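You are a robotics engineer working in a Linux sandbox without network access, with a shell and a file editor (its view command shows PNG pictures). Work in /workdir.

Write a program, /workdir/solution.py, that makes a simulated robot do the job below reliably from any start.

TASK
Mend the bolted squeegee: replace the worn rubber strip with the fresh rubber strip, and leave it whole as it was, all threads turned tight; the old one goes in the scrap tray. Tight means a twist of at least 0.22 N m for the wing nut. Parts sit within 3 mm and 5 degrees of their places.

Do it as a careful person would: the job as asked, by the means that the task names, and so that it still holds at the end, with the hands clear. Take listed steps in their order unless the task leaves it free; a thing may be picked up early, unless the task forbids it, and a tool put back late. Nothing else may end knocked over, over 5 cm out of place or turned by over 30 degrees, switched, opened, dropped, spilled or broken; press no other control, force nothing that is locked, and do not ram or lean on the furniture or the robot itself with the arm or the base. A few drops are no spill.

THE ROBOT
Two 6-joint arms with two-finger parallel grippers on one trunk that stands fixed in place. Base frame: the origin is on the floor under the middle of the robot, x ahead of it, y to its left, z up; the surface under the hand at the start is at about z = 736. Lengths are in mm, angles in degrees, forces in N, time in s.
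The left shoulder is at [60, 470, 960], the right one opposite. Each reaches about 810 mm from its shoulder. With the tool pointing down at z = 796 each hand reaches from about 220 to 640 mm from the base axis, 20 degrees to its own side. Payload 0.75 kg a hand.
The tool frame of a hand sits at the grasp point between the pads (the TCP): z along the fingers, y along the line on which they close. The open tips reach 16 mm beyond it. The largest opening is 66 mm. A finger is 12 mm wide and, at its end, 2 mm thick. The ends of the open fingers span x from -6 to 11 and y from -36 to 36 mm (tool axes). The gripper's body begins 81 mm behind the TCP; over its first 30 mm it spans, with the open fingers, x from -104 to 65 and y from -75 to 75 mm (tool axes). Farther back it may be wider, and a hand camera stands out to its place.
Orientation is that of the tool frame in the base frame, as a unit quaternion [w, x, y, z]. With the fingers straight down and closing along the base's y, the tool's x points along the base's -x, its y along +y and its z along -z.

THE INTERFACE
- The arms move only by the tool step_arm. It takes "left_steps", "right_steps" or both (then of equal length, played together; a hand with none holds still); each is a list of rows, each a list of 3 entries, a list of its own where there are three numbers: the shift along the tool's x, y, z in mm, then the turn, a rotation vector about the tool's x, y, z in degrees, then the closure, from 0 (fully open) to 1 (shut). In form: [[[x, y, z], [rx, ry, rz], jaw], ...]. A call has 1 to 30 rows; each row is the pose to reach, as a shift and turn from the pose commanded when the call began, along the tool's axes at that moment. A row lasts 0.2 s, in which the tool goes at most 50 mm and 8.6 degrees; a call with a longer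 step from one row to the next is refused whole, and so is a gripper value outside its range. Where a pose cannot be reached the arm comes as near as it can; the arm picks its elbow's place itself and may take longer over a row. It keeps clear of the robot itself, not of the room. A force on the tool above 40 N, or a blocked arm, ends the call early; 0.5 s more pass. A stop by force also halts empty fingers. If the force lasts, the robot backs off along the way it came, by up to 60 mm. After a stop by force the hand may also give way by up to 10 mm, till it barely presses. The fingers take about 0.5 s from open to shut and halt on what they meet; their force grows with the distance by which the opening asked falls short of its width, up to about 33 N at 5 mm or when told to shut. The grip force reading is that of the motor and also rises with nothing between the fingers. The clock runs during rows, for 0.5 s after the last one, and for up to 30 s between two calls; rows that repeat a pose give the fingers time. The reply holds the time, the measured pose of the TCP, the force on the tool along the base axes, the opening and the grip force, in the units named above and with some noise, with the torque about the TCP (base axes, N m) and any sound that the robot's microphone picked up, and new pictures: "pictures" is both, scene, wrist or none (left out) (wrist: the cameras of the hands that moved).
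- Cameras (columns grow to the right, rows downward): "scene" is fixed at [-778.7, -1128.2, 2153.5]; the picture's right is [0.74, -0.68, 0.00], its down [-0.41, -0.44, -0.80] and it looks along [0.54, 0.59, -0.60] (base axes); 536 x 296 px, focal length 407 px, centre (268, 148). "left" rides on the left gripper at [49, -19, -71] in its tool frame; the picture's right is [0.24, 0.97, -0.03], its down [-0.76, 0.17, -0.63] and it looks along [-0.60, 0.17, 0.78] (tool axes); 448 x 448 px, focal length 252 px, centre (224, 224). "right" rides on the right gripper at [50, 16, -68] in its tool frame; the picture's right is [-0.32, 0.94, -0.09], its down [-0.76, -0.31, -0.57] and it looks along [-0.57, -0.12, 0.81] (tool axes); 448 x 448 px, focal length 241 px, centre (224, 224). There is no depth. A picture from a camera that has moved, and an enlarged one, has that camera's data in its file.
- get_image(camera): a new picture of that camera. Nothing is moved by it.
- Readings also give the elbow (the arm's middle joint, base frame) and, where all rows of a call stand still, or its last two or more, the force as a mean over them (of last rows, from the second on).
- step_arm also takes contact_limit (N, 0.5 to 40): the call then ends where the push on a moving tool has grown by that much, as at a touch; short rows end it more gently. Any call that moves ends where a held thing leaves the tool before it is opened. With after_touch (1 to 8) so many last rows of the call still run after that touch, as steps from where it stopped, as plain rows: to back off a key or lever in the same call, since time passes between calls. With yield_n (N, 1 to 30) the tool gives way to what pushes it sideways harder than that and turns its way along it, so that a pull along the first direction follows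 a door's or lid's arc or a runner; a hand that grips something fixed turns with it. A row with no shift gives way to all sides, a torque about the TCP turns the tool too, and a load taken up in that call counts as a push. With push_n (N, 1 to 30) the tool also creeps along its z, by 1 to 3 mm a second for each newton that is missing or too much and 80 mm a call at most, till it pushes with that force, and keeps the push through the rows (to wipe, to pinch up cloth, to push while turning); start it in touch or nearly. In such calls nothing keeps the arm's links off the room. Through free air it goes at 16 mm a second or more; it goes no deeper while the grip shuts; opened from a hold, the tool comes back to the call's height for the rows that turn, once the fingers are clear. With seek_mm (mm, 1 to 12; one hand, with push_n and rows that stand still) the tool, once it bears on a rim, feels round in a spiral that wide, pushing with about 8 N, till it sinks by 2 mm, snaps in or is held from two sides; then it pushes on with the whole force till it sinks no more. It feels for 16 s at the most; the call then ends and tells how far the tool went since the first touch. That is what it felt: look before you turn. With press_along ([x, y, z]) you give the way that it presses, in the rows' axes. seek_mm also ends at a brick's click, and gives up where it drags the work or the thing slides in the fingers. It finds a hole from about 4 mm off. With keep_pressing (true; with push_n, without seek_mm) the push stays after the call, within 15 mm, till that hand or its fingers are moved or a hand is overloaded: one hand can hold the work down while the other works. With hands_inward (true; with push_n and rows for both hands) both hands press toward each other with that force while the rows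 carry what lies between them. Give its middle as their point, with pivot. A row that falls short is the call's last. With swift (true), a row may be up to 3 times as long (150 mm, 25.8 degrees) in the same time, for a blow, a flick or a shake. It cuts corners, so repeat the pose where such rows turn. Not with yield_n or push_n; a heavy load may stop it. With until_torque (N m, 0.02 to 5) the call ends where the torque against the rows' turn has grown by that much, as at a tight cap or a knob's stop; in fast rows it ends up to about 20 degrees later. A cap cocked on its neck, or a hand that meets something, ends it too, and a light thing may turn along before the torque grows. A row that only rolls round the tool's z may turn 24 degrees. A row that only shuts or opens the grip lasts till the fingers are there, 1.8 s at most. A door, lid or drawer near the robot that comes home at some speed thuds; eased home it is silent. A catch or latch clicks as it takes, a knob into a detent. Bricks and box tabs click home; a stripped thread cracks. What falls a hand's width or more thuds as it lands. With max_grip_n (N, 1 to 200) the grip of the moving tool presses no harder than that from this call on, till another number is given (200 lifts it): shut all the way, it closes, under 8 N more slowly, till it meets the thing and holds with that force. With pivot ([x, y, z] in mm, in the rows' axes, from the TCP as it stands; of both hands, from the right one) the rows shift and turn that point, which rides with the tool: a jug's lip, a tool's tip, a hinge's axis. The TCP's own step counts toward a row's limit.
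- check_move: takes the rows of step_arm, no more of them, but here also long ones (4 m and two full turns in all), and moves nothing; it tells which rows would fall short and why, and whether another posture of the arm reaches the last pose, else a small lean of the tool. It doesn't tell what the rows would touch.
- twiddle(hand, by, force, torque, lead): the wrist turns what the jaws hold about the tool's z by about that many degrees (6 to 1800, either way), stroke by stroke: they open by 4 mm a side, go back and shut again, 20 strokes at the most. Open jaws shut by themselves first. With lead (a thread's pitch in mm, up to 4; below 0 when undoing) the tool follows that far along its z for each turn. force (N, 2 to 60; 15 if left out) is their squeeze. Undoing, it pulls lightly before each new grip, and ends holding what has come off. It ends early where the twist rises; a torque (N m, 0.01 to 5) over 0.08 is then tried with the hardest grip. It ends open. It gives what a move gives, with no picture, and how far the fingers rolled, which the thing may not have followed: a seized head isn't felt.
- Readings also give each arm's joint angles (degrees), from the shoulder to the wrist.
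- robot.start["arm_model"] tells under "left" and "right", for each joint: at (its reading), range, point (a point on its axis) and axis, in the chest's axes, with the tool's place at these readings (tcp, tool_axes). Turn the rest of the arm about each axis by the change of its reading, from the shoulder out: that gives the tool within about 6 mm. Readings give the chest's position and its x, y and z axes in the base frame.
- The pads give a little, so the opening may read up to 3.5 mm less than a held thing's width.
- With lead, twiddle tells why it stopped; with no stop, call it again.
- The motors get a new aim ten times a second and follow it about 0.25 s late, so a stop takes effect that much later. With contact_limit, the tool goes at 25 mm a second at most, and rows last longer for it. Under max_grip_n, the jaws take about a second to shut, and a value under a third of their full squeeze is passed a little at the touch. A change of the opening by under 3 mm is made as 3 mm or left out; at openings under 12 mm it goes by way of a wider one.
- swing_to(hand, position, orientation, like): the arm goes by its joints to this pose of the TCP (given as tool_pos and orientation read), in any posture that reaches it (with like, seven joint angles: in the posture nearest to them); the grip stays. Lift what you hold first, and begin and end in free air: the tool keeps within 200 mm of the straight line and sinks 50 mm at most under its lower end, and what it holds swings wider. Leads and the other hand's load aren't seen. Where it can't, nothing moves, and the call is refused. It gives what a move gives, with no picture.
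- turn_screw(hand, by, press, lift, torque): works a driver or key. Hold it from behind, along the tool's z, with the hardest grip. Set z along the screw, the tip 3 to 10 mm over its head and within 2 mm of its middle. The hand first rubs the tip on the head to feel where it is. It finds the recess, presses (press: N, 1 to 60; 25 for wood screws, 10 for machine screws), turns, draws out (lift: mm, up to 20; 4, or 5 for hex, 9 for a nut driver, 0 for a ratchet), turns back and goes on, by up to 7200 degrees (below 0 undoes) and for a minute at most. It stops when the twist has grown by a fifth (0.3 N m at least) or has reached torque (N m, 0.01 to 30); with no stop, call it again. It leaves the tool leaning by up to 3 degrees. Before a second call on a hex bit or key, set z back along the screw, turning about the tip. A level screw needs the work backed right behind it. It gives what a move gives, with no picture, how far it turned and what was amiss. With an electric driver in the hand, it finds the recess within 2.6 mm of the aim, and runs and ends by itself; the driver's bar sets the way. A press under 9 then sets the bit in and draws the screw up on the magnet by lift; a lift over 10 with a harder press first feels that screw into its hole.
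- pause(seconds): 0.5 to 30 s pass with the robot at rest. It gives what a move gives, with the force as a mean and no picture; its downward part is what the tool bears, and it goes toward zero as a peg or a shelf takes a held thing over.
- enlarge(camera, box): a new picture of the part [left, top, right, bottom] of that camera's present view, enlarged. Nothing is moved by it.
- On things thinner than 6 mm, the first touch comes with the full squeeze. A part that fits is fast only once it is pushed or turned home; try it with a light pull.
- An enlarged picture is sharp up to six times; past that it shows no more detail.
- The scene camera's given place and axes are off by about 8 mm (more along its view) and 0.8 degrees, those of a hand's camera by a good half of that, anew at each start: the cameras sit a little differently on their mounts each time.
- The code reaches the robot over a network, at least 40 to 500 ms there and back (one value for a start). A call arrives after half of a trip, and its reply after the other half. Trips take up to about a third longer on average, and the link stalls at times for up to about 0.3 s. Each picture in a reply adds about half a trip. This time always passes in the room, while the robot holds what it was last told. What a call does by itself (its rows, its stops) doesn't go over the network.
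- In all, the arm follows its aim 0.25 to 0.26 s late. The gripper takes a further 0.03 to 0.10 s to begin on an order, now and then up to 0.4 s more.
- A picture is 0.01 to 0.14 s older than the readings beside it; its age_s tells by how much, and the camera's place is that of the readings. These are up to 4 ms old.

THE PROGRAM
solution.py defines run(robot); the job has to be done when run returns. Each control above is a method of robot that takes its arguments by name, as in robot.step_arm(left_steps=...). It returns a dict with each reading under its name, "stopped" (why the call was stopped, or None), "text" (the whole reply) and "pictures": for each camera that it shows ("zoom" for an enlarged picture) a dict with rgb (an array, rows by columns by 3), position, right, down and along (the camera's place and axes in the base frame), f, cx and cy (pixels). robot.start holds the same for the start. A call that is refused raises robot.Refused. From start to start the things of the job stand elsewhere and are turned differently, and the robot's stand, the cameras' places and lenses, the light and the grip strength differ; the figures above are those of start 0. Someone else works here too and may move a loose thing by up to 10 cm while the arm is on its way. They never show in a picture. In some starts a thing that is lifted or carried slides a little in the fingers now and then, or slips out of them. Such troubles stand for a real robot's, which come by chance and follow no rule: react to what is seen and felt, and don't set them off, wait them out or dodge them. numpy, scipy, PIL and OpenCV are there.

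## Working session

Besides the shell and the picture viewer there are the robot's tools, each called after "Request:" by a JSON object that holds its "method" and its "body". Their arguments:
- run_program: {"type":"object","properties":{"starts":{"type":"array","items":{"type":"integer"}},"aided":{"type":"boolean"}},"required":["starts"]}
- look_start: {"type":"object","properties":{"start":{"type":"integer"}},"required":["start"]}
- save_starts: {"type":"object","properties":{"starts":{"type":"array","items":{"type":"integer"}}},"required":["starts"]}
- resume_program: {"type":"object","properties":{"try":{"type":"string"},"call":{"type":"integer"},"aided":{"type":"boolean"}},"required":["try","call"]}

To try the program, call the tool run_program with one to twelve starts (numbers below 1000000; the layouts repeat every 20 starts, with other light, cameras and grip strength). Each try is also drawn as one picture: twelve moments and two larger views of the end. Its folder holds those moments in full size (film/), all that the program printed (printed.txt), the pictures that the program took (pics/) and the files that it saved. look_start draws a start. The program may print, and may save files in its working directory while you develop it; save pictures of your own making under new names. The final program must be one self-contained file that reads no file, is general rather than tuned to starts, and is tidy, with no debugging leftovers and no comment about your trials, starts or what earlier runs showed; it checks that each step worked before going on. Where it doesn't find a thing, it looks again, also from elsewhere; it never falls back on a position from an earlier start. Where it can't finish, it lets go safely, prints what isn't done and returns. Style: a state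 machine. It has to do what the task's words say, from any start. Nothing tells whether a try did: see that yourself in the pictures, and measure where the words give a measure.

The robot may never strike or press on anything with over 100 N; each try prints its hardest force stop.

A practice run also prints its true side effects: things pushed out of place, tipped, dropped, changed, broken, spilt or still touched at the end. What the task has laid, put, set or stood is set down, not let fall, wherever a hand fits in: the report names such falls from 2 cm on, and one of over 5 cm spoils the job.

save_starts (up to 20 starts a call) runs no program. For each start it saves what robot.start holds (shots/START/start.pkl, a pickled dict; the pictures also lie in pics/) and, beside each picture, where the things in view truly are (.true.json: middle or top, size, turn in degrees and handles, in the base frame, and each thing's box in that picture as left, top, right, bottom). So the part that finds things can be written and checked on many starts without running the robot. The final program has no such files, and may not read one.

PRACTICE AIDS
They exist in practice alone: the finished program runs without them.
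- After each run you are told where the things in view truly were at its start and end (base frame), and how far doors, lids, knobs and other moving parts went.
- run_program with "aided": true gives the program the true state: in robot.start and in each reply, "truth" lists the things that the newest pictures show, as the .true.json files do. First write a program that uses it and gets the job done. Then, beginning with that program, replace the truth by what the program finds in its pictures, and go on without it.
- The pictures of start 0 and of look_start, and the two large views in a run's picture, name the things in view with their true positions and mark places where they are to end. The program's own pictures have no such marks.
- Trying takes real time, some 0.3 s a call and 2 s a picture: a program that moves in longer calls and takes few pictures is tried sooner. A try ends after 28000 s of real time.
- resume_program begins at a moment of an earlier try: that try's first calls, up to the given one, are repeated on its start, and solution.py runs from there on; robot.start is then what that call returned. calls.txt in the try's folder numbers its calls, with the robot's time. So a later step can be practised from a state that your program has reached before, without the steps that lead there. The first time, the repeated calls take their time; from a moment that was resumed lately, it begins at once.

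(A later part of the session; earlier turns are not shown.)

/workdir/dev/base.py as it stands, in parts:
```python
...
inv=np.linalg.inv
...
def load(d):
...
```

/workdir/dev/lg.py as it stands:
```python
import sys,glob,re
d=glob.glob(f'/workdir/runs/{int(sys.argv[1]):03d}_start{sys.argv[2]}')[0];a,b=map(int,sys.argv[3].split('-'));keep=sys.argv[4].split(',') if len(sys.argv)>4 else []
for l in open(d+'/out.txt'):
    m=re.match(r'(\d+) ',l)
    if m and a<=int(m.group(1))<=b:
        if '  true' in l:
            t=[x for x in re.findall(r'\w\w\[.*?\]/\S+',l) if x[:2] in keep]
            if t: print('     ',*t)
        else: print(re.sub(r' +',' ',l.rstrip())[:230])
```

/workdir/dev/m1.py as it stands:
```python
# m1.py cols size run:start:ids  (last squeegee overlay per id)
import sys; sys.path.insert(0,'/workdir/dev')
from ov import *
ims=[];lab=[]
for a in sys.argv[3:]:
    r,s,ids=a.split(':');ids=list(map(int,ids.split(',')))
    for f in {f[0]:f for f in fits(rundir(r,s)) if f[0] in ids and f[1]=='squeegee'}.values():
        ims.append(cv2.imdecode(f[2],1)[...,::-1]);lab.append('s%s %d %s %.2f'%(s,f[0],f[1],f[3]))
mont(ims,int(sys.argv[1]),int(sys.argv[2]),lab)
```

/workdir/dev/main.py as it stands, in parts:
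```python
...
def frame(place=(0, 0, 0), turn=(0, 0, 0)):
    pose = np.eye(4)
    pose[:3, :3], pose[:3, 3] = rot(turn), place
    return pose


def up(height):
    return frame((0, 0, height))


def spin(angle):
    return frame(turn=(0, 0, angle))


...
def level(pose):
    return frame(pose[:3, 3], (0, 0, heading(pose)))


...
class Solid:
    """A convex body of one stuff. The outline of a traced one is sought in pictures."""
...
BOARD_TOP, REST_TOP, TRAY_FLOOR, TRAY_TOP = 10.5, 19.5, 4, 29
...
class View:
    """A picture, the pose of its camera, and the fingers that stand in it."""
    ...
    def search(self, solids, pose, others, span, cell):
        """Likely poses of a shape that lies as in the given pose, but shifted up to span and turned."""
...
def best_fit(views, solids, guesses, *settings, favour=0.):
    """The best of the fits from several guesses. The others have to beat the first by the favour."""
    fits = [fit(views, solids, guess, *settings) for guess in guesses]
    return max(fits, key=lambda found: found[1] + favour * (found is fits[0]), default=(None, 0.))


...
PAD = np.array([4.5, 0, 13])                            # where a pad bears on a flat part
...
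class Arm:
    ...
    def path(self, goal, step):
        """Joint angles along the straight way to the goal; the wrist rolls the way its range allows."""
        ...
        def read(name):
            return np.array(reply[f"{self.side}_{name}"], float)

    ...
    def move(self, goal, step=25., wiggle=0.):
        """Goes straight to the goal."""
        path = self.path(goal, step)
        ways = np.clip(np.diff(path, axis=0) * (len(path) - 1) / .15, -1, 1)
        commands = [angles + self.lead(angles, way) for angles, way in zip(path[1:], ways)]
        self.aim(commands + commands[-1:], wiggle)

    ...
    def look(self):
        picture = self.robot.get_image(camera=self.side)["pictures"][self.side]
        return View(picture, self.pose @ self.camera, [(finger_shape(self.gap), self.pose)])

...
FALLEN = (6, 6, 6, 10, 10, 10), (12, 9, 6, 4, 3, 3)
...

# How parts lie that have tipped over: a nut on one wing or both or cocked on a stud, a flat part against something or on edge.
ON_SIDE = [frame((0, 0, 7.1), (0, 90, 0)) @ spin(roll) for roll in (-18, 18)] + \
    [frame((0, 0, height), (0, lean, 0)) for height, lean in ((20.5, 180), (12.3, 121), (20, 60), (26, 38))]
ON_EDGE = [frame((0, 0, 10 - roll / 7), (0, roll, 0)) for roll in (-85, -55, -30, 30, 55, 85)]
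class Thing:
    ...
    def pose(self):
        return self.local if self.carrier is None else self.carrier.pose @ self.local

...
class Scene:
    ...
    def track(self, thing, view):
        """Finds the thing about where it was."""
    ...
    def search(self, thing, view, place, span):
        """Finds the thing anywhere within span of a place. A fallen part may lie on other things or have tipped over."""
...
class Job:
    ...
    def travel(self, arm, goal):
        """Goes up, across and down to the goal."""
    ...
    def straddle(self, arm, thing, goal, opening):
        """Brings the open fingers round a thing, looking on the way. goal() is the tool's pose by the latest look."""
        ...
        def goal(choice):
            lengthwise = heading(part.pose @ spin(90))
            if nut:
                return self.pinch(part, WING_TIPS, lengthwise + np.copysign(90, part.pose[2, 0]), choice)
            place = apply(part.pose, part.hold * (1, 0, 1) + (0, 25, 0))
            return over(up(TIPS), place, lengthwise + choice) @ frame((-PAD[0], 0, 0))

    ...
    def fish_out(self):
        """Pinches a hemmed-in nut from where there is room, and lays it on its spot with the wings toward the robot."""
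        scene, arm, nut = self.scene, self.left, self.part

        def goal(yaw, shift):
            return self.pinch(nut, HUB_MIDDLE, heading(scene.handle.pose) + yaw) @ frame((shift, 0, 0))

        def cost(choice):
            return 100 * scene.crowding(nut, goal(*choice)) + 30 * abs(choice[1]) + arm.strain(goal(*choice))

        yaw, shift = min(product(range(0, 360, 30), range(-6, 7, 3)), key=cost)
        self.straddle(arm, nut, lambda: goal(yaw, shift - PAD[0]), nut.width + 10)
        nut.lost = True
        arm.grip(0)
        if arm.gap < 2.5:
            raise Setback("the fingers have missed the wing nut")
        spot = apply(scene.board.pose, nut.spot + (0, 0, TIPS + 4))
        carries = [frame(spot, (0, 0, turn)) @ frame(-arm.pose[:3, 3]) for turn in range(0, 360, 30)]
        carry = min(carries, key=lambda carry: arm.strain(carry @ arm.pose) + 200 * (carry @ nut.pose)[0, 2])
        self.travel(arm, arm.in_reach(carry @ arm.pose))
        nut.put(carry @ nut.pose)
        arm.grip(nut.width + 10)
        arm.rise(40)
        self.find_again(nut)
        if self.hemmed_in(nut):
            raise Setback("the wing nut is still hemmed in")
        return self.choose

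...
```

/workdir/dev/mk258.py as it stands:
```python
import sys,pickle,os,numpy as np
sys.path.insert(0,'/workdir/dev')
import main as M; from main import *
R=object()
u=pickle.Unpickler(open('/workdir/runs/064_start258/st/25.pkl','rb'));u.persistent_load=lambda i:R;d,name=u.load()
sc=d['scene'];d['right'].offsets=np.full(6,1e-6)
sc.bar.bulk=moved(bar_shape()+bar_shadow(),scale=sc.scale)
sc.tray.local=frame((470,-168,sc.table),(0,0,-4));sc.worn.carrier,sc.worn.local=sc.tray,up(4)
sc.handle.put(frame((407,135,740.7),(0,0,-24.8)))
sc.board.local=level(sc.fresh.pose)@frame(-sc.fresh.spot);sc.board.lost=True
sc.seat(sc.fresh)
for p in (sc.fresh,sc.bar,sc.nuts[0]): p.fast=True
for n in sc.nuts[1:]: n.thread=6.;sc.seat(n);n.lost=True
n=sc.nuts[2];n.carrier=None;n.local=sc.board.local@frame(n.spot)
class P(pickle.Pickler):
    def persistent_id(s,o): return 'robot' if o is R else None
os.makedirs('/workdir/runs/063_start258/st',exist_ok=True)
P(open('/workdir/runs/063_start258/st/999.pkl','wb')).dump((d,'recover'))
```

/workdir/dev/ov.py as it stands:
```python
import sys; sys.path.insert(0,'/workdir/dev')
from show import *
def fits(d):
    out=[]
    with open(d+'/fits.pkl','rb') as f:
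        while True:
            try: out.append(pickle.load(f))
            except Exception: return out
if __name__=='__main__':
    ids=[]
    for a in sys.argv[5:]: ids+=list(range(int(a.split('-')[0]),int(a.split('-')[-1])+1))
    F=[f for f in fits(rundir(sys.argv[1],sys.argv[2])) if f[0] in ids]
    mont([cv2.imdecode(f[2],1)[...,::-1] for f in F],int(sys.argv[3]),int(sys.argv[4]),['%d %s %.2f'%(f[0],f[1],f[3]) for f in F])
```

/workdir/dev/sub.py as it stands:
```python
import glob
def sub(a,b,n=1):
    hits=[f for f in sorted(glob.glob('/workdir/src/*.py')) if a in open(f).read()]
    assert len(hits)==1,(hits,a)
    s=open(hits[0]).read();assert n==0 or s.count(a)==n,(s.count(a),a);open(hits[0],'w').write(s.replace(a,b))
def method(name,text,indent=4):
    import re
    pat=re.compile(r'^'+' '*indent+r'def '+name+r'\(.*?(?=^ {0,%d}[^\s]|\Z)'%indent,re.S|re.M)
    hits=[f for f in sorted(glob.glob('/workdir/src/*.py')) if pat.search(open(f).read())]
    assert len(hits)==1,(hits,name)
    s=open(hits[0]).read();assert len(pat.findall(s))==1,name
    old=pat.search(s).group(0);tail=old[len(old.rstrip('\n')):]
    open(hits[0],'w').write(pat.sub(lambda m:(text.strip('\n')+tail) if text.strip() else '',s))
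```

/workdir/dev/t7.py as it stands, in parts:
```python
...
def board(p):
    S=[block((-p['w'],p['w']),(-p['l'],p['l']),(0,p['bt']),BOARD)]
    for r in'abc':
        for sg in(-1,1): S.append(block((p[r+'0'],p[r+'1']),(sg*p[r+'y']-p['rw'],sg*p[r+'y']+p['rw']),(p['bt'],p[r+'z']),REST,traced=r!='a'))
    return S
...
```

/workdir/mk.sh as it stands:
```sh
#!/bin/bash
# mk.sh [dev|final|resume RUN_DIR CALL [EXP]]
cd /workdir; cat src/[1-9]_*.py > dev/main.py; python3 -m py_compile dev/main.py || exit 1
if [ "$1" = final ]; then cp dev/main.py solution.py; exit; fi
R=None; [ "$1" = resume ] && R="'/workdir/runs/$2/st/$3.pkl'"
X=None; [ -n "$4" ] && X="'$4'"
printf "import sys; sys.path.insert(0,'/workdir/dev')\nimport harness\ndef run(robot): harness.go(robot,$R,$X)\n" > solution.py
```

Request:
{"method": "resume_program", "body": {"try": "063_start258", "call": 999, "aided": true}}

```text
start 258: the program ran to its end; ended at 2114 s after 372 calls; force stops 0; side effects: none; picture: runs/066_start258/film.png
truly, at the start (base frame, mm): bolted squeegee middle [442.0, 110.0, 764.0], turned -115.0 degrees; fresh rubber strip middle [384.0, 415.0, 766.0], turned -88.0 degrees; clamp bar middle [414.0, 123.0, 769.0], turned -115.0 degrees; wing nut middle [444.0, 186.0, 783.0], turned -115.0 degrees; wing nut middle [414.0, 123.0, 783.0], turned -115.0 degrees; wing nut middle [384.0, 59.0, 784.0], turned 108.0 degrees; worn rubber strip middle [403.0, 128.0, 760.0], turned -115.0 degrees; scrap top [469.0, -168.0, 748.0], turned -94.0 degrees; squeegee parts board middle [490.0, 419.0, 754.0], turned -88.0 degrees; scrap tray middle [469.0, -168.0, 759.0], turned -94.0 degrees
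truly, at the end (base frame, mm): bolted squeegee middle [433.0, 117.0, 764.0], turned -115.0 degrees; fresh rubber strip middle [394.0, 136.0, 760.0], turned -115.0 degrees; clamp bar middle [406.0, 130.0, 769.0], turned -115.0 degrees; wing nut middle [466.0, 192.0, 765.0], turned 141.0 degrees; wing nut middle [436.0, 194.0, 790.0], turned -93.0 degrees; worn rubber strip middle [466.0, -170.0, 752.0], turned 86.0 degrees; squeegee parts board middle [489.0, 421.0, 754.0], turned -88.0 degrees; scrap tray middle [471.0, -169.0, 759.0], turned -94.0 degrees
1099 fish_out: wing nut is not where it was; 1118 fish_out: wing nut is not where it was; 1147 fish_out: wing nut is not where it was; 1189 fish_out: wing nut is not where it was; 1209 fish_out: wing nut is not where it was; 1246 fish_out: wing nut is not where it was; 1266 fish_out: wing nut is not where it was; 1287 fish_out: wing nut is not where it was; 1324 fish_out: wing nut is not where it was; 1361 fish_out: wing nut is not where it was; Not done: the wing nut is not fast in its place.
```

```bash
cd /workdir && cp dev/final_063.py solution.py; d=$(ls -d runs/065*); echo $d; grep "STATE\|SETBACK" $d/out.txt | cut -c1-120
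```

```text
ls: cannot access 'runs/065*': No such file or directory
grep: /out.txt: No such file or directory
```

```bash
cd /workdir && grep "STATE\|SETBACK" runs/066_start258/out.txt | cut -c1-100 | head -20; python3 dev/lg.py 66 258 999-1120 wi | grep -v "settle\| r " | cut -c1-140
```

```text
999 === STATE recover None
1051 === STATE pick wing nut
1064 === STATE fit_on wing nut
1091 === STATE fish_out wing nut
1099 !!! SETBACK fish_out the wing nut is not where it was
1099 === STATE recover wing nut
1111 === STATE fish_out wing nut
1118 !!! SETBACK fish_out the wing nut is not where it was
1118 === STATE recover wing nut
1140 === STATE fish_out wing nut
1147 !!! SETBACK fish_out the wing nut is not where it was
1147 === STATE recover wing nut
1183 === STATE fish_out wing nut
1189 !!! SETBACK fish_out the wing nut is not where it was
1189 === STATE recover wing nut
1203 === STATE fish_out wing nut
1209 !!! SETBACK fish_out the wing nut is not where it was
1209 === STATE recover wing nut
1239 === STATE fish_out wing nut
1246 !!! SETBACK fish_out the wing nut is not where it was
999 === STATE recover None
1004 l grip 66 65.9
1005 l move [410. 134.4 976.2] err [ 0. 0. 0. -0. -0. -0.] q5 37
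1006 l move [480. 428.1 978.6] err [-0.1 0.7 2.1 0.2 -0.3 0.1] q5 1
      wi[468, 190, 765]/139/74 wi[407, 129, 783]/-170/0 wi[563, 343, 765]/92/0
1007 SEE parts board 0.45 FAIL [512.9 436.3 731.7] h -175.1 d [ -1.3 -11.6 -6.9 0.2 3.2 -5.1]
1008 l move [480. 428.1 978.6] err [-0.3 -0.5 0.2 -0.2 -0.1 -0.1] q5 53
      wi[468, 190, 765]/139/74 wi[407, 129, 783]/-170/0 wi[563, 343, 765]/92/0
1009 SEE parts board 0.17 FAIL [544.9 463.5 738.4] h -99.7 d [-0.9 3.8 -0.2 -0.7 -0.3 0.3]
1010 l move [480. 668.1 978.6] err [-0.8 1.6 2. 0.2 -0. -0. ] q5 -27
      wi[468, 190, 765]/139/74 wi[407, 129, 783]/-170/0 wi[563, 343, 765]/92/0
1011 SEE parts board 0.00 FAIL [492.2 95.6 733.1] h -24.8 d [0. 0. 0. 0. 0. 0.]
1012 l move [480. 668.1 978.6] err [-0.8 -0.2 0.8 -0.3 -0.1 -0. ] q5 28
      wi[468, 190, 765]/139/74 wi[407, 129, 783]/-170/0 wi[563, 343, 765]/92/0
1013 SEE parts board 0.00 FAIL [492.2 95.6 733.1] h -24.8 d [0. 0. 0. 0. 0. 0.]
1014 l move [318.6 428.1 978.6] err [-1.2 -1.9 0.6 0.1 -0. -0. ] q5 3
      wi[468, 190, 765]/139/74 wi[407, 129, 783]/-170/0 wi[563, 343, 765]/92/0
1015 SEE parts board 0.75 [485.2 431.8 740.2] h -176.4 d [ 4.9 -12.1 1.6 0.3 0.1 -6.4]
1015 SEE parts board 0.88 [485.2 431.7 740.3] h 3.6 d [-0. -0.1 0.1 0. 0. -0. ]
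1016 l move [407. 135. 978.6] err [-2.3 -1.2 1.4 -0.1 0. -0.4] q5 37
      wi[468, 190, 765]/139/74 wi[407, 129, 783]/-170/0 wi[563, 343, 765]/92/0
1017 SEE squeegee 0.87 [408. 137.4 739.8] h -24.5 d [-4.2 -0.6 1.2 -0.2 1.7 -4.5]
1017 SEE squeegee 0.87 [407.9 137.4 739.9] h -24.5 d [-0.1 0.1 0.1 0.1 0.3 -0. ]
1018 l move [438.4 201.8 849.1] err [-0.8 2.2 -1.6 -0.1 0.1 0.2] q5 31
      wi[468, 190, 765]/139/74 wi[407, 129, 783]/-170/0 wi[563, 343, 765]/92/0
1019 SEE squeegee 0.94 [407.6 135.4 739.8] h -24.6 d [-0.3 -2. -0.2 0.4 0.3 -0. ]
1019 SEE wing nut 0.25 FAIL [436.7 199.3 775. ] h -108.6 d [-0.6 -0.2 -0.3 0. -0. -4. ] loc [ 0. 70.7 35.3]
1020 l move [437.2 199.5 850.3] err [-0.5 0.4 0.1 0.2 0.2 -0.1] q5 -28
      wi[468, 190, 765]/139/74 wi[407, 129, 783]/-170/0 wi[563, 343, 765]/92/0
1021 SEE squeegee 0.90 [408.2 136.2 739.8] h -24.6 d [ 0.5 0.8 0.1 0.4 0.4 -0.1]
1021 SEE wing nut 0.21 FAIL [437.8 201.3 775.1] h -100.3 d [-0.1 1.1 -0.3 -0. 0. 4.3] loc [ 0. 70.7 35.3]
1022 l move [437.9 200.2 850.4] err [-0.6 0. -1. 0.1 0.1 0.4] q5 91
      wi[468, 190, 765]/139/74 wi[407, 129, 783]/-170/0 wi[563, 343, 765]/92/0
1023 SEE squeegee 0.73 [407.7 135.1 739.4] h -24.7 d [-0.5 -1.1 -0.4 -0.1 0.1 -0.1]
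1023 SEE wing nut 0.05 FAIL [437.1 199.1 774.5] h 15.1 d [-0.2 -0.2 -0.1 0. -0. -0.1] loc [ 0. 70.7 35.3]
1024 l move [437.3 199.4 858.6] err [ 0.6 -0.1 2. -0.2 0.1 0.2] q5 25
      wi[468, 190, 765]/139/74 wi[407, 129, 783]/-170/0 wi[563, 343, 765]/92/0
1025 SEE wing nut 0.43 FAIL [453.7 201.4 761.6] h 140.3 d [ 0.6 2. 0.4 -2.3 0.2 0.3]
1025 SEE wing nut 0.53 [457.4 191.8 767.9] h 51.2 d [-0.4 0.3 -1.2 0.3 -0.6 1.7]
1025 SEE wing nut 0.53 FAIL [457.4 191.9 766.7] h 51.1 d [ 0. 0. -1.2 -1.8 0.8 0.8]
1026 l move [437.3 199.4 858.6] err [ 0.1 0.6 -0.8 -0. 0.1 0.3] q5 73
      wi[468, 190, 765]/139/74 wi[407, 129, 783]/-170/0 wi[563, 343, 765]/92/0
1027 SEE wing nut 0.42 FAIL [455.7 202.6 761.9] h 152.1 d [ 0.7 5.3 0.8 -1.2 1.1 2.1]
1027 SEE wing nut 0.50 [461.9 190.4 775. ] h 51.9 d [ 1.3 0.3 -0.1 -0.6 2. 0.9]
1027 SEE wing nut 0.46 FAIL [461.9 190.3 774.6] h 53.0 d [ 0. -0.1 -0.4 -0.8 1.1 0.8]
1028 l move [437.3 319.4 858.6] err [-0.7 -0. 1.5 -0.1 -0.3 0. ] q5 13
      wi[468, 190, 765]/139/74 wi[407, 129, 783]/-170/0 wi[563, 343, 765]/92/0
1029 SEE wing nut 0.83 [561.1 354.9 748.3] h 6.5 d [-0.4 0.1 -0.8 2. 2.2 -3.5]
1029 SEE wing nut 0.62 FAIL [558.2 353.3 764.4] h -10.0 d [-3.3 -1.6 -5.2 -3.2 2.4 0. ]
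1029 SEE wing nut 0.83 [561.1 355. 748.3] h 6.2 d [-0. 0.1 -0. 0.1 0.2 -0.3]
1030 l move [561.1 355. 838.6] err [-0.9 -0.6 1.5 -0. -0.2 -0.1] q5 9
1031 l move [561.1 355. 823.3] err [-0.6 -0.4 1.6 0.1 -0. -0.2] q5 9
      wi[468, 190, 765]/139/74 wi[407, 129, 783]/-170/0 wi[563, 343, 765]/92/0
1032 SEE wing nut 0.87 [560.7 353.4 747.9] h 3.3 d [-0.4 -1.6 -0.3 0. -0. -2.9]
1033 l move [561.7 355.4 838.6] err [-0.7 0.2 -1.2 0.1 0.3 0. ] q5 9
1034 l move [407.7 135.1 978.6] err [-0.6 -0.7 2.1 -0.3 0. 0.1] q5 37
      wi[468, 190, 765]/139/74 wi[407, 129, 783]/-170/0 wi[563, 343, 765]/92/0
1035 SEE squeegee 0.85 [408. 137.1 738.7] h -24.5 d [-4.8 -0.9 0.1 0.1 2.1 -4.5]
1035 SEE squeegee 0.86 [407.8 137.2 738.7] h -24.5 d [-0.3 0.1 -0. 0.3 0.6 -0.1]
1036 l move [480. 350.7 858.6] err [-0.3 0.2 1.3 -0.1 -0.2 0.2] q5 9
      wi[468, 190, 765]/139/74 wi[407, 129, 783]/-170/0 wi[563, 343, 765]/92/0
1037 SEE wing nut 0.39 FAIL [598.8 464.5 746.3] h -78.5 d [-2.1 -0.6 -2.8 -0.9 0.7 1.5]
1037 SEE wing nut 0.46 [602.4 465.6 757.1] h 159.2 d [-1.4 2.3 0.9 -0.4 0.3 -2.3]
1037 SEE wing nut 0.46 FAIL [602.3 465.6 757.3] h 154.8 d [-0.1 0.1 0.1 0.6 -0.8 -1.7]
1038 l move [480. 350.7 858.6] err [ 0.4 0.1 -0.4 -0.1 -0.1 0.4] q5 55
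      wi[468, 190, 765]/139/74 wi[407, 129, 783]/-170/0 wi[563, 343, 765]/92/0
1039 SEE wing nut 0.42 FAIL [600.5 463.7 746.4] h 102.1 d [-2.4 -1.4 -2.7 -0.7 -1.6 2.1]
1039 SEE wing nut 0.48 [604.6 467.7 772. ] h 93.6 d [-0.3 2.6 2.4 1.4 1.4 -6.3]
1039 SEE wing nut 0.38 FAIL [604. 467.6 772.2] h 92.3 d [-0.5 -0. 0.2 -0.5 -0.6 -1.3]
1040 l move [480. 470.7 858.6] err [-0.1 1. 1. -0.1 -0.1 0.2] q5 -4
      wi[468, 190, 765]/139/74 wi[407, 129, 783]/-170/0 wi[563, 343, 765]/92/0
1041 SEE wing nut 0.33 FAIL [603.2 411.2 748.6] h -83.3 d [ 0.3 1.6 -0.5 -0.9 0.9 -3.3]
1041 SEE wing nut 0.33 FAIL [457.6 395.3 775. ] h 93.2 d [-0.6 -2.2 -0.1 -1.9 -3.9 -3.8]
1042 l move [480. 470.7 858.6] err [ 0. 0.3 0.2 -0.2 0. 0.5] q5 42
      wi[468, 190, 765]/139/74 wi[407, 129, 783]/-170/0 wi[563, 343, 765]/92/0
1043 SEE wing nut 0.00 FAIL [379.8 72.6 768.8] h -24.5 d [ 0. 0. 0. -0. 0. 0.]
1043 SEE wing nut 0.36 FAIL [584.8 402.6 769.4] h 63.3 d [ 0.5 0.2 0.3 -1.7 -1.6 -3. ]
1044 l move [477.5 350.7 858.6] err [ 0.1 -0.3 0.7 -0. -0.2 -0.2] q5 9
      wi[468, 190, 765]/139/74 wi[407, 129, 783]/-170/0 wi[563, 343, 765]/92/0
1045 SEE wing nut 0.36 FAIL [467.1 228.1 772.6] h 132.4 d [-0.6 -0.4 -0.6 0.4 -2.2 2.4]
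1045 SEE wing nut 0.47 [470. 238.7 772.9] h -158.2 d [ 1.8 0.8 -2.3 6.4 -0.4 6.6]
1045 SEE wing nut 0.44 FAIL [470. 238.8 772.5] h -159.2 d [ 0.1 0.1 -0.3 2.2 -0.5 0.6]
1046 l move [477.5 350.7 858.6] err [ 0.3 -0.8 -0.7 -0.1 0.2 0.2] q5 55
      wi[468, 190, 765]/139/74 wi[407, 129, 783]/-170/0 wi[563, 343, 765]/92/0
1047 SEE wing nut 0.40 FAIL [452. 453.9 747.7] h 102.0 d [-1.9 -1.3 -1.4 0.2 -0.5 2. ]
1047 SEE wing nut 0.47 [405. 383.1 757.5] h 8.4 d [ 2.1 5.1 1.3 -0.7 0.6 0.4]
1047 SEE wing nut 0.50 FAIL [406.1 383.2 757.5] h 13.4 d [ 1.2 0.1 -0. 0.7 0.4 2.5]
1048 l move [480. 230.7 858.6] err [-0.4 -1.9 1.2 -0.1 -0. -0.2] q5 21
      wi[468, 190, 765]/139/74 wi[407, 129, 783]/-170/0 wi[563, 343, 765]/92/0
1049 SEE wing nut 0.41 FAIL [466.1 193.7 749.5] h 80.0 d [-0.8 -1.6 0.4 3.5 -0.2 -0. ]
1049 SEE wing nut 0.59 [459.7 191.1 757.3] h -21.1 d [-3.1 -0.2 1.1 3.9 -5.8 0.9]
1049 SEE wing nut 0.72 [462.5 189.9 754.5] h 5.7 d [ 2.3 -1.2 -1.6 -1.6 -3.5 4.9]
1049 SEE wing nut 0.73 [462.6 189.8 754.4] h -173.3 d [ 0.1 -0.1 -0.1 0.3 -0.3 0.5]
1050 l move [462.6 189.8 829.4] err [-0.6 -0.7 -1.3 0.1 0.2 -0.1] q5 31
      wi[468, 190, 765]/139/74 wi[407, 129, 783]/-170/0 wi[563, 343, 765]/92/0
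1051 SEE wing nut 0.78 [463.3 189.5 757.4] h -177.9 d [ 0.7 -0.3 3. -1.3 -3.7 -2.2]
1051 === STATE pick wing nut
1052 l move [560.7 353.4 838.6] err [-0.1 0.3 1.1 -0.1 -0.2 0.3] q5 12
1053 l move [560.7 353.4 802.5] err [ 1.2 0.2 1.5 -0. -0. 0. ] q5 12
      wi[468, 190, 765]/139/74 wi[407, 129, 783]/-170/0 wi[563, 343, 765]/92/0
1054 SEE wing nut 0.90 [560.8 352.9 747.7] h 3.4 d [ 0.1 -0.5 -0.2 0. 0. 0.1]
1055 l move [560.8 352.9 792.3] err [-0.6 -0.2 -0.1 -0. 0.2 -0.2] q5 13
1056 l move [560.8 352.9 772.3] err [ 2.8 -0.9 2.2 -0.2 -0.5 -0.2] q5 13
      wi[468, 190, 765]/139/74 wi[407, 129, 783]/-170/0 wi[563, 343, 765]/92/0
1057 SEE wing nut 0.88 [560.6 353.1 748.1] h 4.1 d [-0.1 0.2 0.4 0. 0. 0.8]
1062 l grip 0 33.0
1063 l move [560.7 353.1 797.6] err [-0.1 -0.3 -1.4 0. 0.3 -0. ] q5 14
      wi[468, 190, 765]/139/74 wi[407, 129, 783]/-170/0 wi[563, 344, 792]/92/1
1064 SEE wing nut 0.89 [560.7 353.9 774.6] h 3.2 d [-0.2 0.6 0.1 -0.3 0.3 -1. ] loc [ 0.1 0.5 24.4]
1064 === STATE fit_on wing nut
1065 l move [560.8 353.4 838.6] err [ 1.1 -0.2 -1.4 0. 0.2 0. ] q5 14
1066 l move [446.9 199.7 838.6] err [-0.8 -1.8 -1.7 0. 0.1 -0.1] q5 25
1067 l move [446.9 199.7 813.6] err [ 0.5 0. 0.2 -0.1 -0.2 0. ] q5 25
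      wi[468, 190, 765]/139/74 wi[407, 129, 783]/-170/0 wi[446, 193, 805]/82/1
1068 SEE wing nut 0.59 FAIL [446.4 200.4 789. ] h -7.7 d [-0.1 0. 0. -0.1 0.3 -0. ] loc [ 0.1 0.5 24.4]
1068 SEE wing nut 0.61 [446.1 200.3 789.4] h -8.7 d [-0.4 -0. 0.5 -0.8 -0.3 -1.1] loc [ 0.4 0.5 23.9]
      wi[468, 190, 765]/139/74 wi[407, 129, 783]/-170/0 wi[446, 193, 805]/82/1
1069 SEE squeegee 0.85 [407.5 135.3 739.6] h -24.3 d [-0.2 -1.9 1. 0.3 0.4 0.2]
1071 l move [437.5 198.9 813.9] err [ 0.1 0.1 -1. 0.1 0. -0.1] q5 27
      wi[468, 190, 765]/139/74 wi[407, 129, 783]/-170/0 wi[437, 192, 804]/83/2
1073 SEE wing nut 0.63 FAIL [437.2 199.4 787.6] h -7.3 d [-0. -0. -0. 0.2 0. 0.1] loc [ 0.4 0.5 23.9]
1073 SEE wing nut 0.65 [437.3 199.5 787.5] h -7.0 d [ 0. 0. -0.1 0.8 -0.1 0.5] loc [ 0.4 0.5 24. ]
1073 SEE squeegee 0.90 [406.5 135. 740.8] h -24.7 d [-1. -0.3 1.1 0.2 0.2 -0.4]
      wi[468, 190, 765]/139/74 wi[407, 129, 783]/-170/0 wi[436, 192, 802]/82/1
1075 SEE wing nut 0.69 FAIL [436.7 199.3 785.7] h -7.7 d [ 0. 0. -0. 0. -0. 0.] loc [ 0.4 0.5 24. ]
1075 SEE wing nut 0.69 [436.8 199.4 785.5] h -7.7 d [ 0.1 0.1 -0.2 0.1 0. -0. ] loc [ 0.3 0.6 24.2]
1075 SEE squeegee 0.90 [407.9 135.5 739.4] h -24.7 d [ 1.4 0.5 -1.4 -0. 0.2 0.1]
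1081 dip [ 0.4 -0.5 2. -0.2 -0.3 -0. ]
1082 press 4.0 [435.6 201.2 797.8]
1083 roll 2 q5 24 [435.6 201.2 797.8] 33.0
1084 roll -4 q5 27 [435.6 201.1 797.8] 33.0
1085 roll 4 q5 24 [435.6 201.1 797.8] 33.0
1086 roll -2 q5 25 [435.6 201.1 797.8] 33.0
      wi[465, 192, 765]/140/74 wi[405, 130, 783]/-169/0 wi[435, 194, 790]/82/0
1087 SEE wing nut 0.82 [435.2 201.8 773.6] h -7.6 d [ 0.1 -0.2 -0. -0.4 -0.6 0.5] loc [ 0.2 0.4 24.2]
1087 SEE squeegee 0.89 [406.2 136.8 738.5] h -23.8 d [-1.7 1.2 -0.9 -0. 0.1 0.9]
1088 roll 175 q5 -149 [435.1 201.7 797.2] 33.0
1089 press 0 [435.1 201.7 797.3]
1090 l grip 46 46.1
1091 l move [435.4 201.6 837.3] err [ 0.5 -1.1 0.2 -0. -0.1 -0.1] q5 -149
1091 === STATE fish_out wing nut
1093 l move [470.7 193.5 838.6] err [ 1.3 -0.9 1.5 -0. -0.2 -0.2] q5 6
1094 l move [470.7 193.5 799.2] err [ 1.2 -0.9 1. 0.1 -0. -0.1] q5 6
      wi[465, 192, 765]/140/74 wi[405, 131, 783]/-169/0 wi[435, 195, 790]/-92/0
1095 SEE wing nut 0.47 [460.3 191. 757.7] h 177.2 d [-3. 1.5 0.3 -4.6 -2.8 1.4]
1096 l move [467.4 195.3 788.9] err [ 0.5 -1.7 0.2 -0.2 -0. -0. ] q5 6
1097 l move [467.4 195.3 768.9] err [-1.6 -0. -0.2 0.1 0.2 -0.1] q5 6
      wi[465, 192, 765]/140/74 wi[405, 131, 783]/-169/0 wi[435, 195, 790]/-92/0
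1098 SEE wing nut 0.00 FAIL [460.3 191. 757.7] h 177.2 d [ 0. 0. 0. 0. -0. -0.]
1099 SEE wing nut 0.29 FAIL [460.1 190. 757.5] h 176.9 d [-0.2 -1. -0.3 -1.3 0.3 1.5]
1099 !!! SETBACK fish_out the wing nut is not where it was
1099 === STATE recover wing nut
1104 l grip 56 56.1
1105 l move [468.9 195.4 838.6] err [ 0.5 -0.3 -1.5 0. 0.1 -0.1] q5 6
1106 l move [406.2 136.8 978.6] err [-0.4 -2.5 1.3 -0.1 0.1 0.1] q5 37
      wi[465, 192, 765]/140/74 wi[405, 131, 783]/-169/0 wi[435, 195, 790]/-92/0
1107 SEE squeegee 0.87 [406.2 138.7 739.5] h -23.7 d [-1.3 2.9 0.9 -0.2 1.6 -3.7]
1107 SEE squeegee 0.88 [406. 138.7 739.5] h -23.7 d [-0.1 0.1 -0. -0.1 0.4 -0. ]
1108 l move [460.3 191. 858.6] err [ 1.3 0.9 1.5 -0. 0. 0.3] q5 25
      wi[465, 192, 765]/140/74 wi[405, 131, 783]/-169/0 wi[435, 195, 790]/-92/0
1109 SEE wing nut 0.30 FAIL [461.7 199.2 749. ] h 10.9 d [-0.5 0.3 -0.1 -0.4 0.4 0.9]
1109 SEE wing nut 0.58 [458.9 192.4 768.3] h 60.1 d [-1.3 0.1 -0.8 0.2 -1.4 2. ]
1109 SEE wing nut 0.61 [459.1 192.5 767.1] h 59.9 d [ 0.2 0.1 -1.2 1.4 -1.7 1. ]
1109 SEE wing nut 0.57 [459.2 192.4 767. ] h 59.7 d [ 0.1 -0.1 -0.1 0.2 0.1 -0.5]
1110 l move [459.2 192.4 842. ] err [-0.1 0.1 -0.8 -0.2 -0.1 -0.2] q5 31
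      wi[465, 192, 765]/140/74 wi[405, 131, 783]/-169/0 wi[435, 195, 790]/-92/0
1111 SEE wing nut 0.58 [456.9 191.3 765.3] h 57.4 d [-1.9 -0.6 -2.9 -1.9 2.1 -2.4]
1111 === STATE fish_out wing nut
1112 l move [464.4 195.3 807. ] err [ 1.2 0.3 0.9 -0. -0.4 -0. ] q5 6
      wi[465, 192, 765]/140/74 wi[405, 131, 783]/-169/0 wi[435, 195, 790]/-92/0
1113 SEE wing nut 0.45 FAIL [457.1 191.5 763.7] h 60.1 d [ 0.1 0.2 -1.6 -0.6 1.7 -0.9]
1114 SEE wing nut 0.63 [457.8 191.8 762.4] h 56.7 d [ 0.9 0.5 -2.9 -1.5 1.5 -2.1]
1115 l move [465.5 195.8 794.1] err [ 0.7 -0.3 0.4 -0. -0.3 0. ] q5 6
1116 l move [465.5 195.8 774.1] err [ 0.9 -0.1 1. 0. -0.3 0.2] q5 6
      wi[465, 192, 765]/140/74 wi[405, 131, 783]/-169/0 wi[435, 195, 790]/-92/0
1117 SEE wing nut 0.00 FAIL [457.8 191.8 762.4] h 56.7 d [ 0. 0. 0. -0. -0. -0.]
1118 SEE wing nut 0.26 FAIL [457.8 191.7 760.9] h 57.2 d [-0.4 -0.5 -0.4 -2.7 -0.1 2.9]
1118 !!! SETBACK fish_out the wing nut is not where it was
1118 === STATE recover wing nut
```

```bash
cd /workdir && sed -i "s/f\[1\]=='squeegee'/f[1].startswith(__import__('os').environ.get('T','sq'))/" dev/m1.py && T=wi python3 dev/m1.py 3 480 66:258:1025,1049,1051,1095,1098,1114
```

```text
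(no output)
```

View /workdir/pics/m.png

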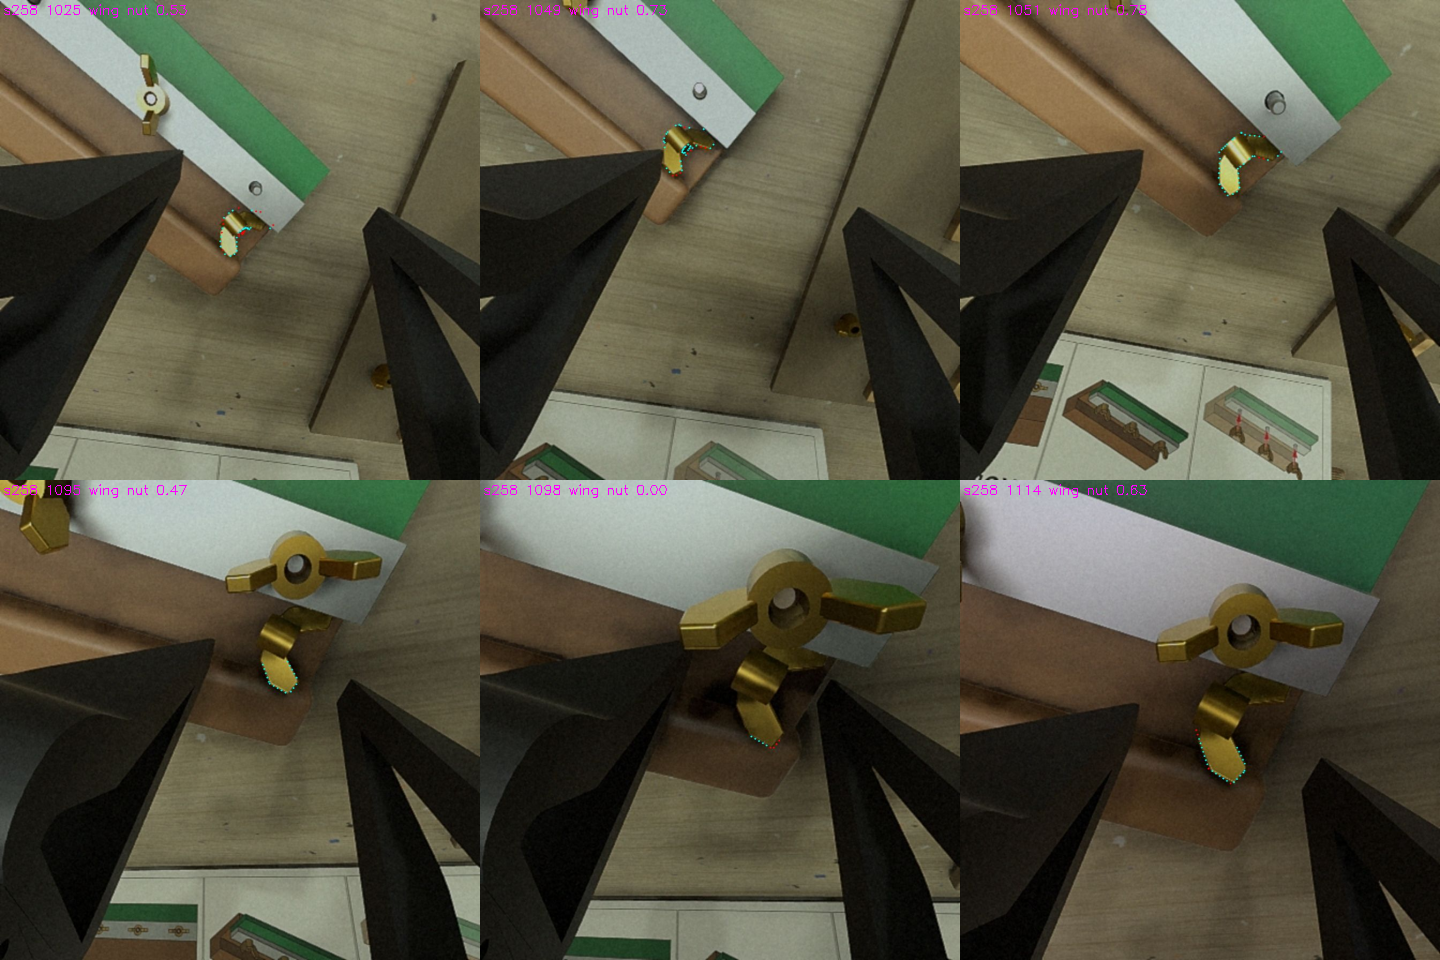

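```bash
cd /workdir && cat > dev/r66.py <<'E'
import sys,pickle,json,cv2,numpy as np,time
sys.path.insert(0,'/workdir/dev')
import main as M; from main import *
from base import load
from ov import fits
np.set_printoptions(precision=1,suppress=True,linewidth=200)
D='/workdir/runs/066_start258'
u=pickle.Unpickler(open(D+'/st/1091.pkl','rb'));u.persistent_load=lambda i:None;d,name=u.load()
sc,arm=d['scene'],d['left'];H=sc.handle;nut=d['part']
print('axes z-components',nut.pose[2,:3].round(2).tolist(),(inv(H.pose)@nut.pose)[:3,3])
L=load(D);F={f[0]:f for f in fits(D) if f[1]=='wing nut'}
if not isinstance(L,dict): print(type(L),len(L))
for i in (1025,1027,1049,1109):
    f=F[i];B=[[([Solid(*x) for x in so],T) for so,T in b] for b in f[9]]
    v=M.View(L[i][2]['pictures']['left'],f[5],B[2]);ground=frame((440,199,sc.table+BOARD_TOP));out=[]
    for k,post in list(enumerate(ON_SIDE))+[(r,frame((0,0,h),(0,t,0))@spin(r)) for h,t in((7.1,75),) for r in(-45,45,90)]:
        G=v.search(nut.shape,ground@post,B[1],138,138/70)
        p,s=best_fit([v],nut.shape,G,FALLEN[0],B[1],FALLEN[1])
        out.append('%s: %.2f%s'%(k,s,' %s'%p[:3,3].round() if s>.5 else ''))
    print(i,' | '.join(out))
E
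python3 dev/r66.py
```

```text
axes z-components [0.82, 0.46, 0.33] [31.  71.2 19.1]
<class 'list'> 1372
1025 0: 0.45 | 1: 0.50 | 2: 0.37 | 3: 0.37 | 4: 0.48 | 5: 0.36 | -45: 0.48 | 45: 0.40 | 90: 0.37
1027 0: 0.47 | 1: 0.49 | 2: 0.34 | 3: 0.36 | 4: 0.50 | 5: 0.45 | -45: 0.70 [463. 189. 758.] | 45: 0.55 [462. 189. 757.] | 90: 0.32
1049 0: 0.54 [462. 190. 757.] | 1: 0.48 | 2: 0.34 | 3: 0.37 | 4: 0.41 | 5: 0.43 | -45: 0.57 [466. 188. 756.] | 45: 0.47 | 90: 0.37
1109 0: 0.50 | 1: 0.40 | 2: 0.30 | 3: 0.44 | 4: 0.54 [461. 191. 767.] | 5: 0.45 | -45: 0.47 | 45: 0.42 | 90: 0.29
```

```bash
cd /workdir && cat > dev/p1.py <<'E'
import sys; sys.path.insert(0,'/workdir/dev')
from sub import *
sub('''# How parts lie that have tipped over: a nut on one wing or both or cocked on a stud, a flat part against something or on edge.
ON_SIDE = [frame((0, 0, 7.1), (0, 90, 0)) @ spin(roll) for roll in (-18, 18)] + \\
''','''# How parts lie that have tipped over: a nut on one wing or both, propped up or cocked on a stud;
# a flat part against something or on edge.
ON_SIDE = [frame((0, 0, 7.1), (0, lean, 0)) @ spin(roll) for lean, roll in ((90, -18), (90, 18), (75, -40), (75, 40))] + \\
''')
sub('''        yaw, shift = min(product(range(0, 360, 30), range(-6, 7, 3)), key=cost)
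        self.straddle(arm, nut, lambda: goal(yaw, shift - PAD[0]), nut.width + 10)
        nut.lost = True
''','''        shifts = range(-6, 7, 2)
        yaw, shift = min(product(range(0, 360, 30), shifts), key=cost)
        arm.opening = nut.width + 10
        self.travel(arm, up(35) @ goal(yaw, shift - PAD[0]))
        scene.track(nut, arm.look())
        yaw, shift = min(product([yaw], shifts), key=cost)
        arm.move(up(25) @ goal(yaw, shift - PAD[0]), 8)
        arm.move(goal(yaw, shift - PAD[0]), 3)
        nut.lost = True
''')
E
python3 dev/p1.py && ./mk.sh dev && python3 - <<'E'
s=open('/workdir/dev/mk258.py').read()
s=s.replace("sc.board.local=level(sc.fresh.pose)@frame(-sc.fresh.spot);sc.board.lost=True","sc.board.local=frame((485,429.5,738.2),(0,0,3.6));sc.board.lost=False")
s=s.replace("n.local=sc.board.local@frame(n.spot)","n.local=frame((560.7,353.2,747.9),(0,0,3.4));n.lost=False")
open('/workdir/dev/mk258.py','w').write(s)
E
python3 dev/mk258.py; echo 6 > dev/limit; echo "['stop']" > dev/inject; ./mk.sh resume 063_start258 999
```

```text
(no output)
```

Request:
{"method": "resume_program", "body": {"try": "063_start258", "call": 999, "aided": true}}

```text
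start 258: the program ran to its end; ended at 1863 s after 216 calls; force stops 0; side effects: none; picture: runs/067_start258/film.png
truly, at the start (base frame, mm): bolted squeegee middle [442.0, 110.0, 764.0], turned -115.0 degrees; fresh rubber strip middle [384.0, 415.0, 766.0], turned -88.0 degrees; clamp bar middle [414.0, 123.0, 769.0], turned -115.0 degrees; wing nut middle [444.0, 186.0, 783.0], turned -115.0 degrees; wing nut middle [414.0, 123.0, 783.0], turned -115.0 degrees; wing nut middle [384.0, 59.0, 784.0], turned 108.0 degrees; worn rubber strip middle [403.0, 128.0, 760.0], turned -115.0 degrees; scrap top [469.0, -168.0, 748.0], turned -94.0 degrees; squeegee parts board middle [490.0, 419.0, 754.0], turned -88.0 degrees; scrap tray middle [469.0, -168.0, 759.0], turned -94.0 degrees
truly, at the end (base frame, mm): bolted squeegee middle [683.0, 455.0, 777.0], turned -21.0 degrees; fresh rubber strip middle [668.0, 414.0, 773.0], turned -21.0 degrees; clamp bar middle [673.0, 426.0, 781.0], turned -21.0 degrees; wing nut middle [560.0, 507.0, 765.0], turned 97.0 degrees; wing nut middle [675.0, 425.0, 796.0], turned -75.0 degrees; wing nut middle [563.0, 343.0, 765.0], turned 92.0 degrees; worn rubber strip middle [466.0, -170.0, 752.0], turned 86.0 degrees; squeegee parts board middle [489.0, 421.0, 754.0], turned -88.0 degrees; scrap tray middle [471.0, -169.0, 759.0], turned -94.0 degrees
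1029 fish_out:  hand out of reach, approached as fa; 1169 slide_home: squeegee is not where it was; 1181 slide_home: squeegee is not where it was; 1193 slide_home: squeegee is not where it was; 1205 slide_home: squeegee is not where it was; Not done: the wing nut is not fast in its place.
```

```bash
cd /workdir && cp dev/final_063.py solution.py; d=$(ls -dt runs/*258 | head -1); echo $d; grep "STATE\|SETBACK" $d/out.txt | cut -c1-120
```

```text
runs/067_start258
999 === STATE recover None
1018 === STATE fish_out wing nut
1029 !!! SETBACK fish_out left hand out of reach, approached as far as the arm can: row 1 (row 1: the arm can't take tha
1029 === STATE recover wing nut
1101 === STATE recover wing nut
1122 === STATE fish_out wing nut
1139 === STATE pick_tipped wing nut
1153 === STATE park wing nut
1164 === STATE slide_home wing nut
1169 !!! SETBACK slide_home the squeegee is not where it was
1169 === STATE recover wing nut
1177 === STATE slide_home wing nut
1181 !!! SETBACK slide_home the squeegee is not where it was
1181 === STATE recover wing nut
1189 === STATE slide_home wing nut
1193 !!! SETBACK slide_home the squeegee is not where it was
1193 === STATE recover wing nut
1201 === STATE slide_home wing nut
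1205 !!! SETBACK slide_home the squeegee is not where it was
1205 === STATE recover wing nut
1211 === STATE give_up wing nut
```

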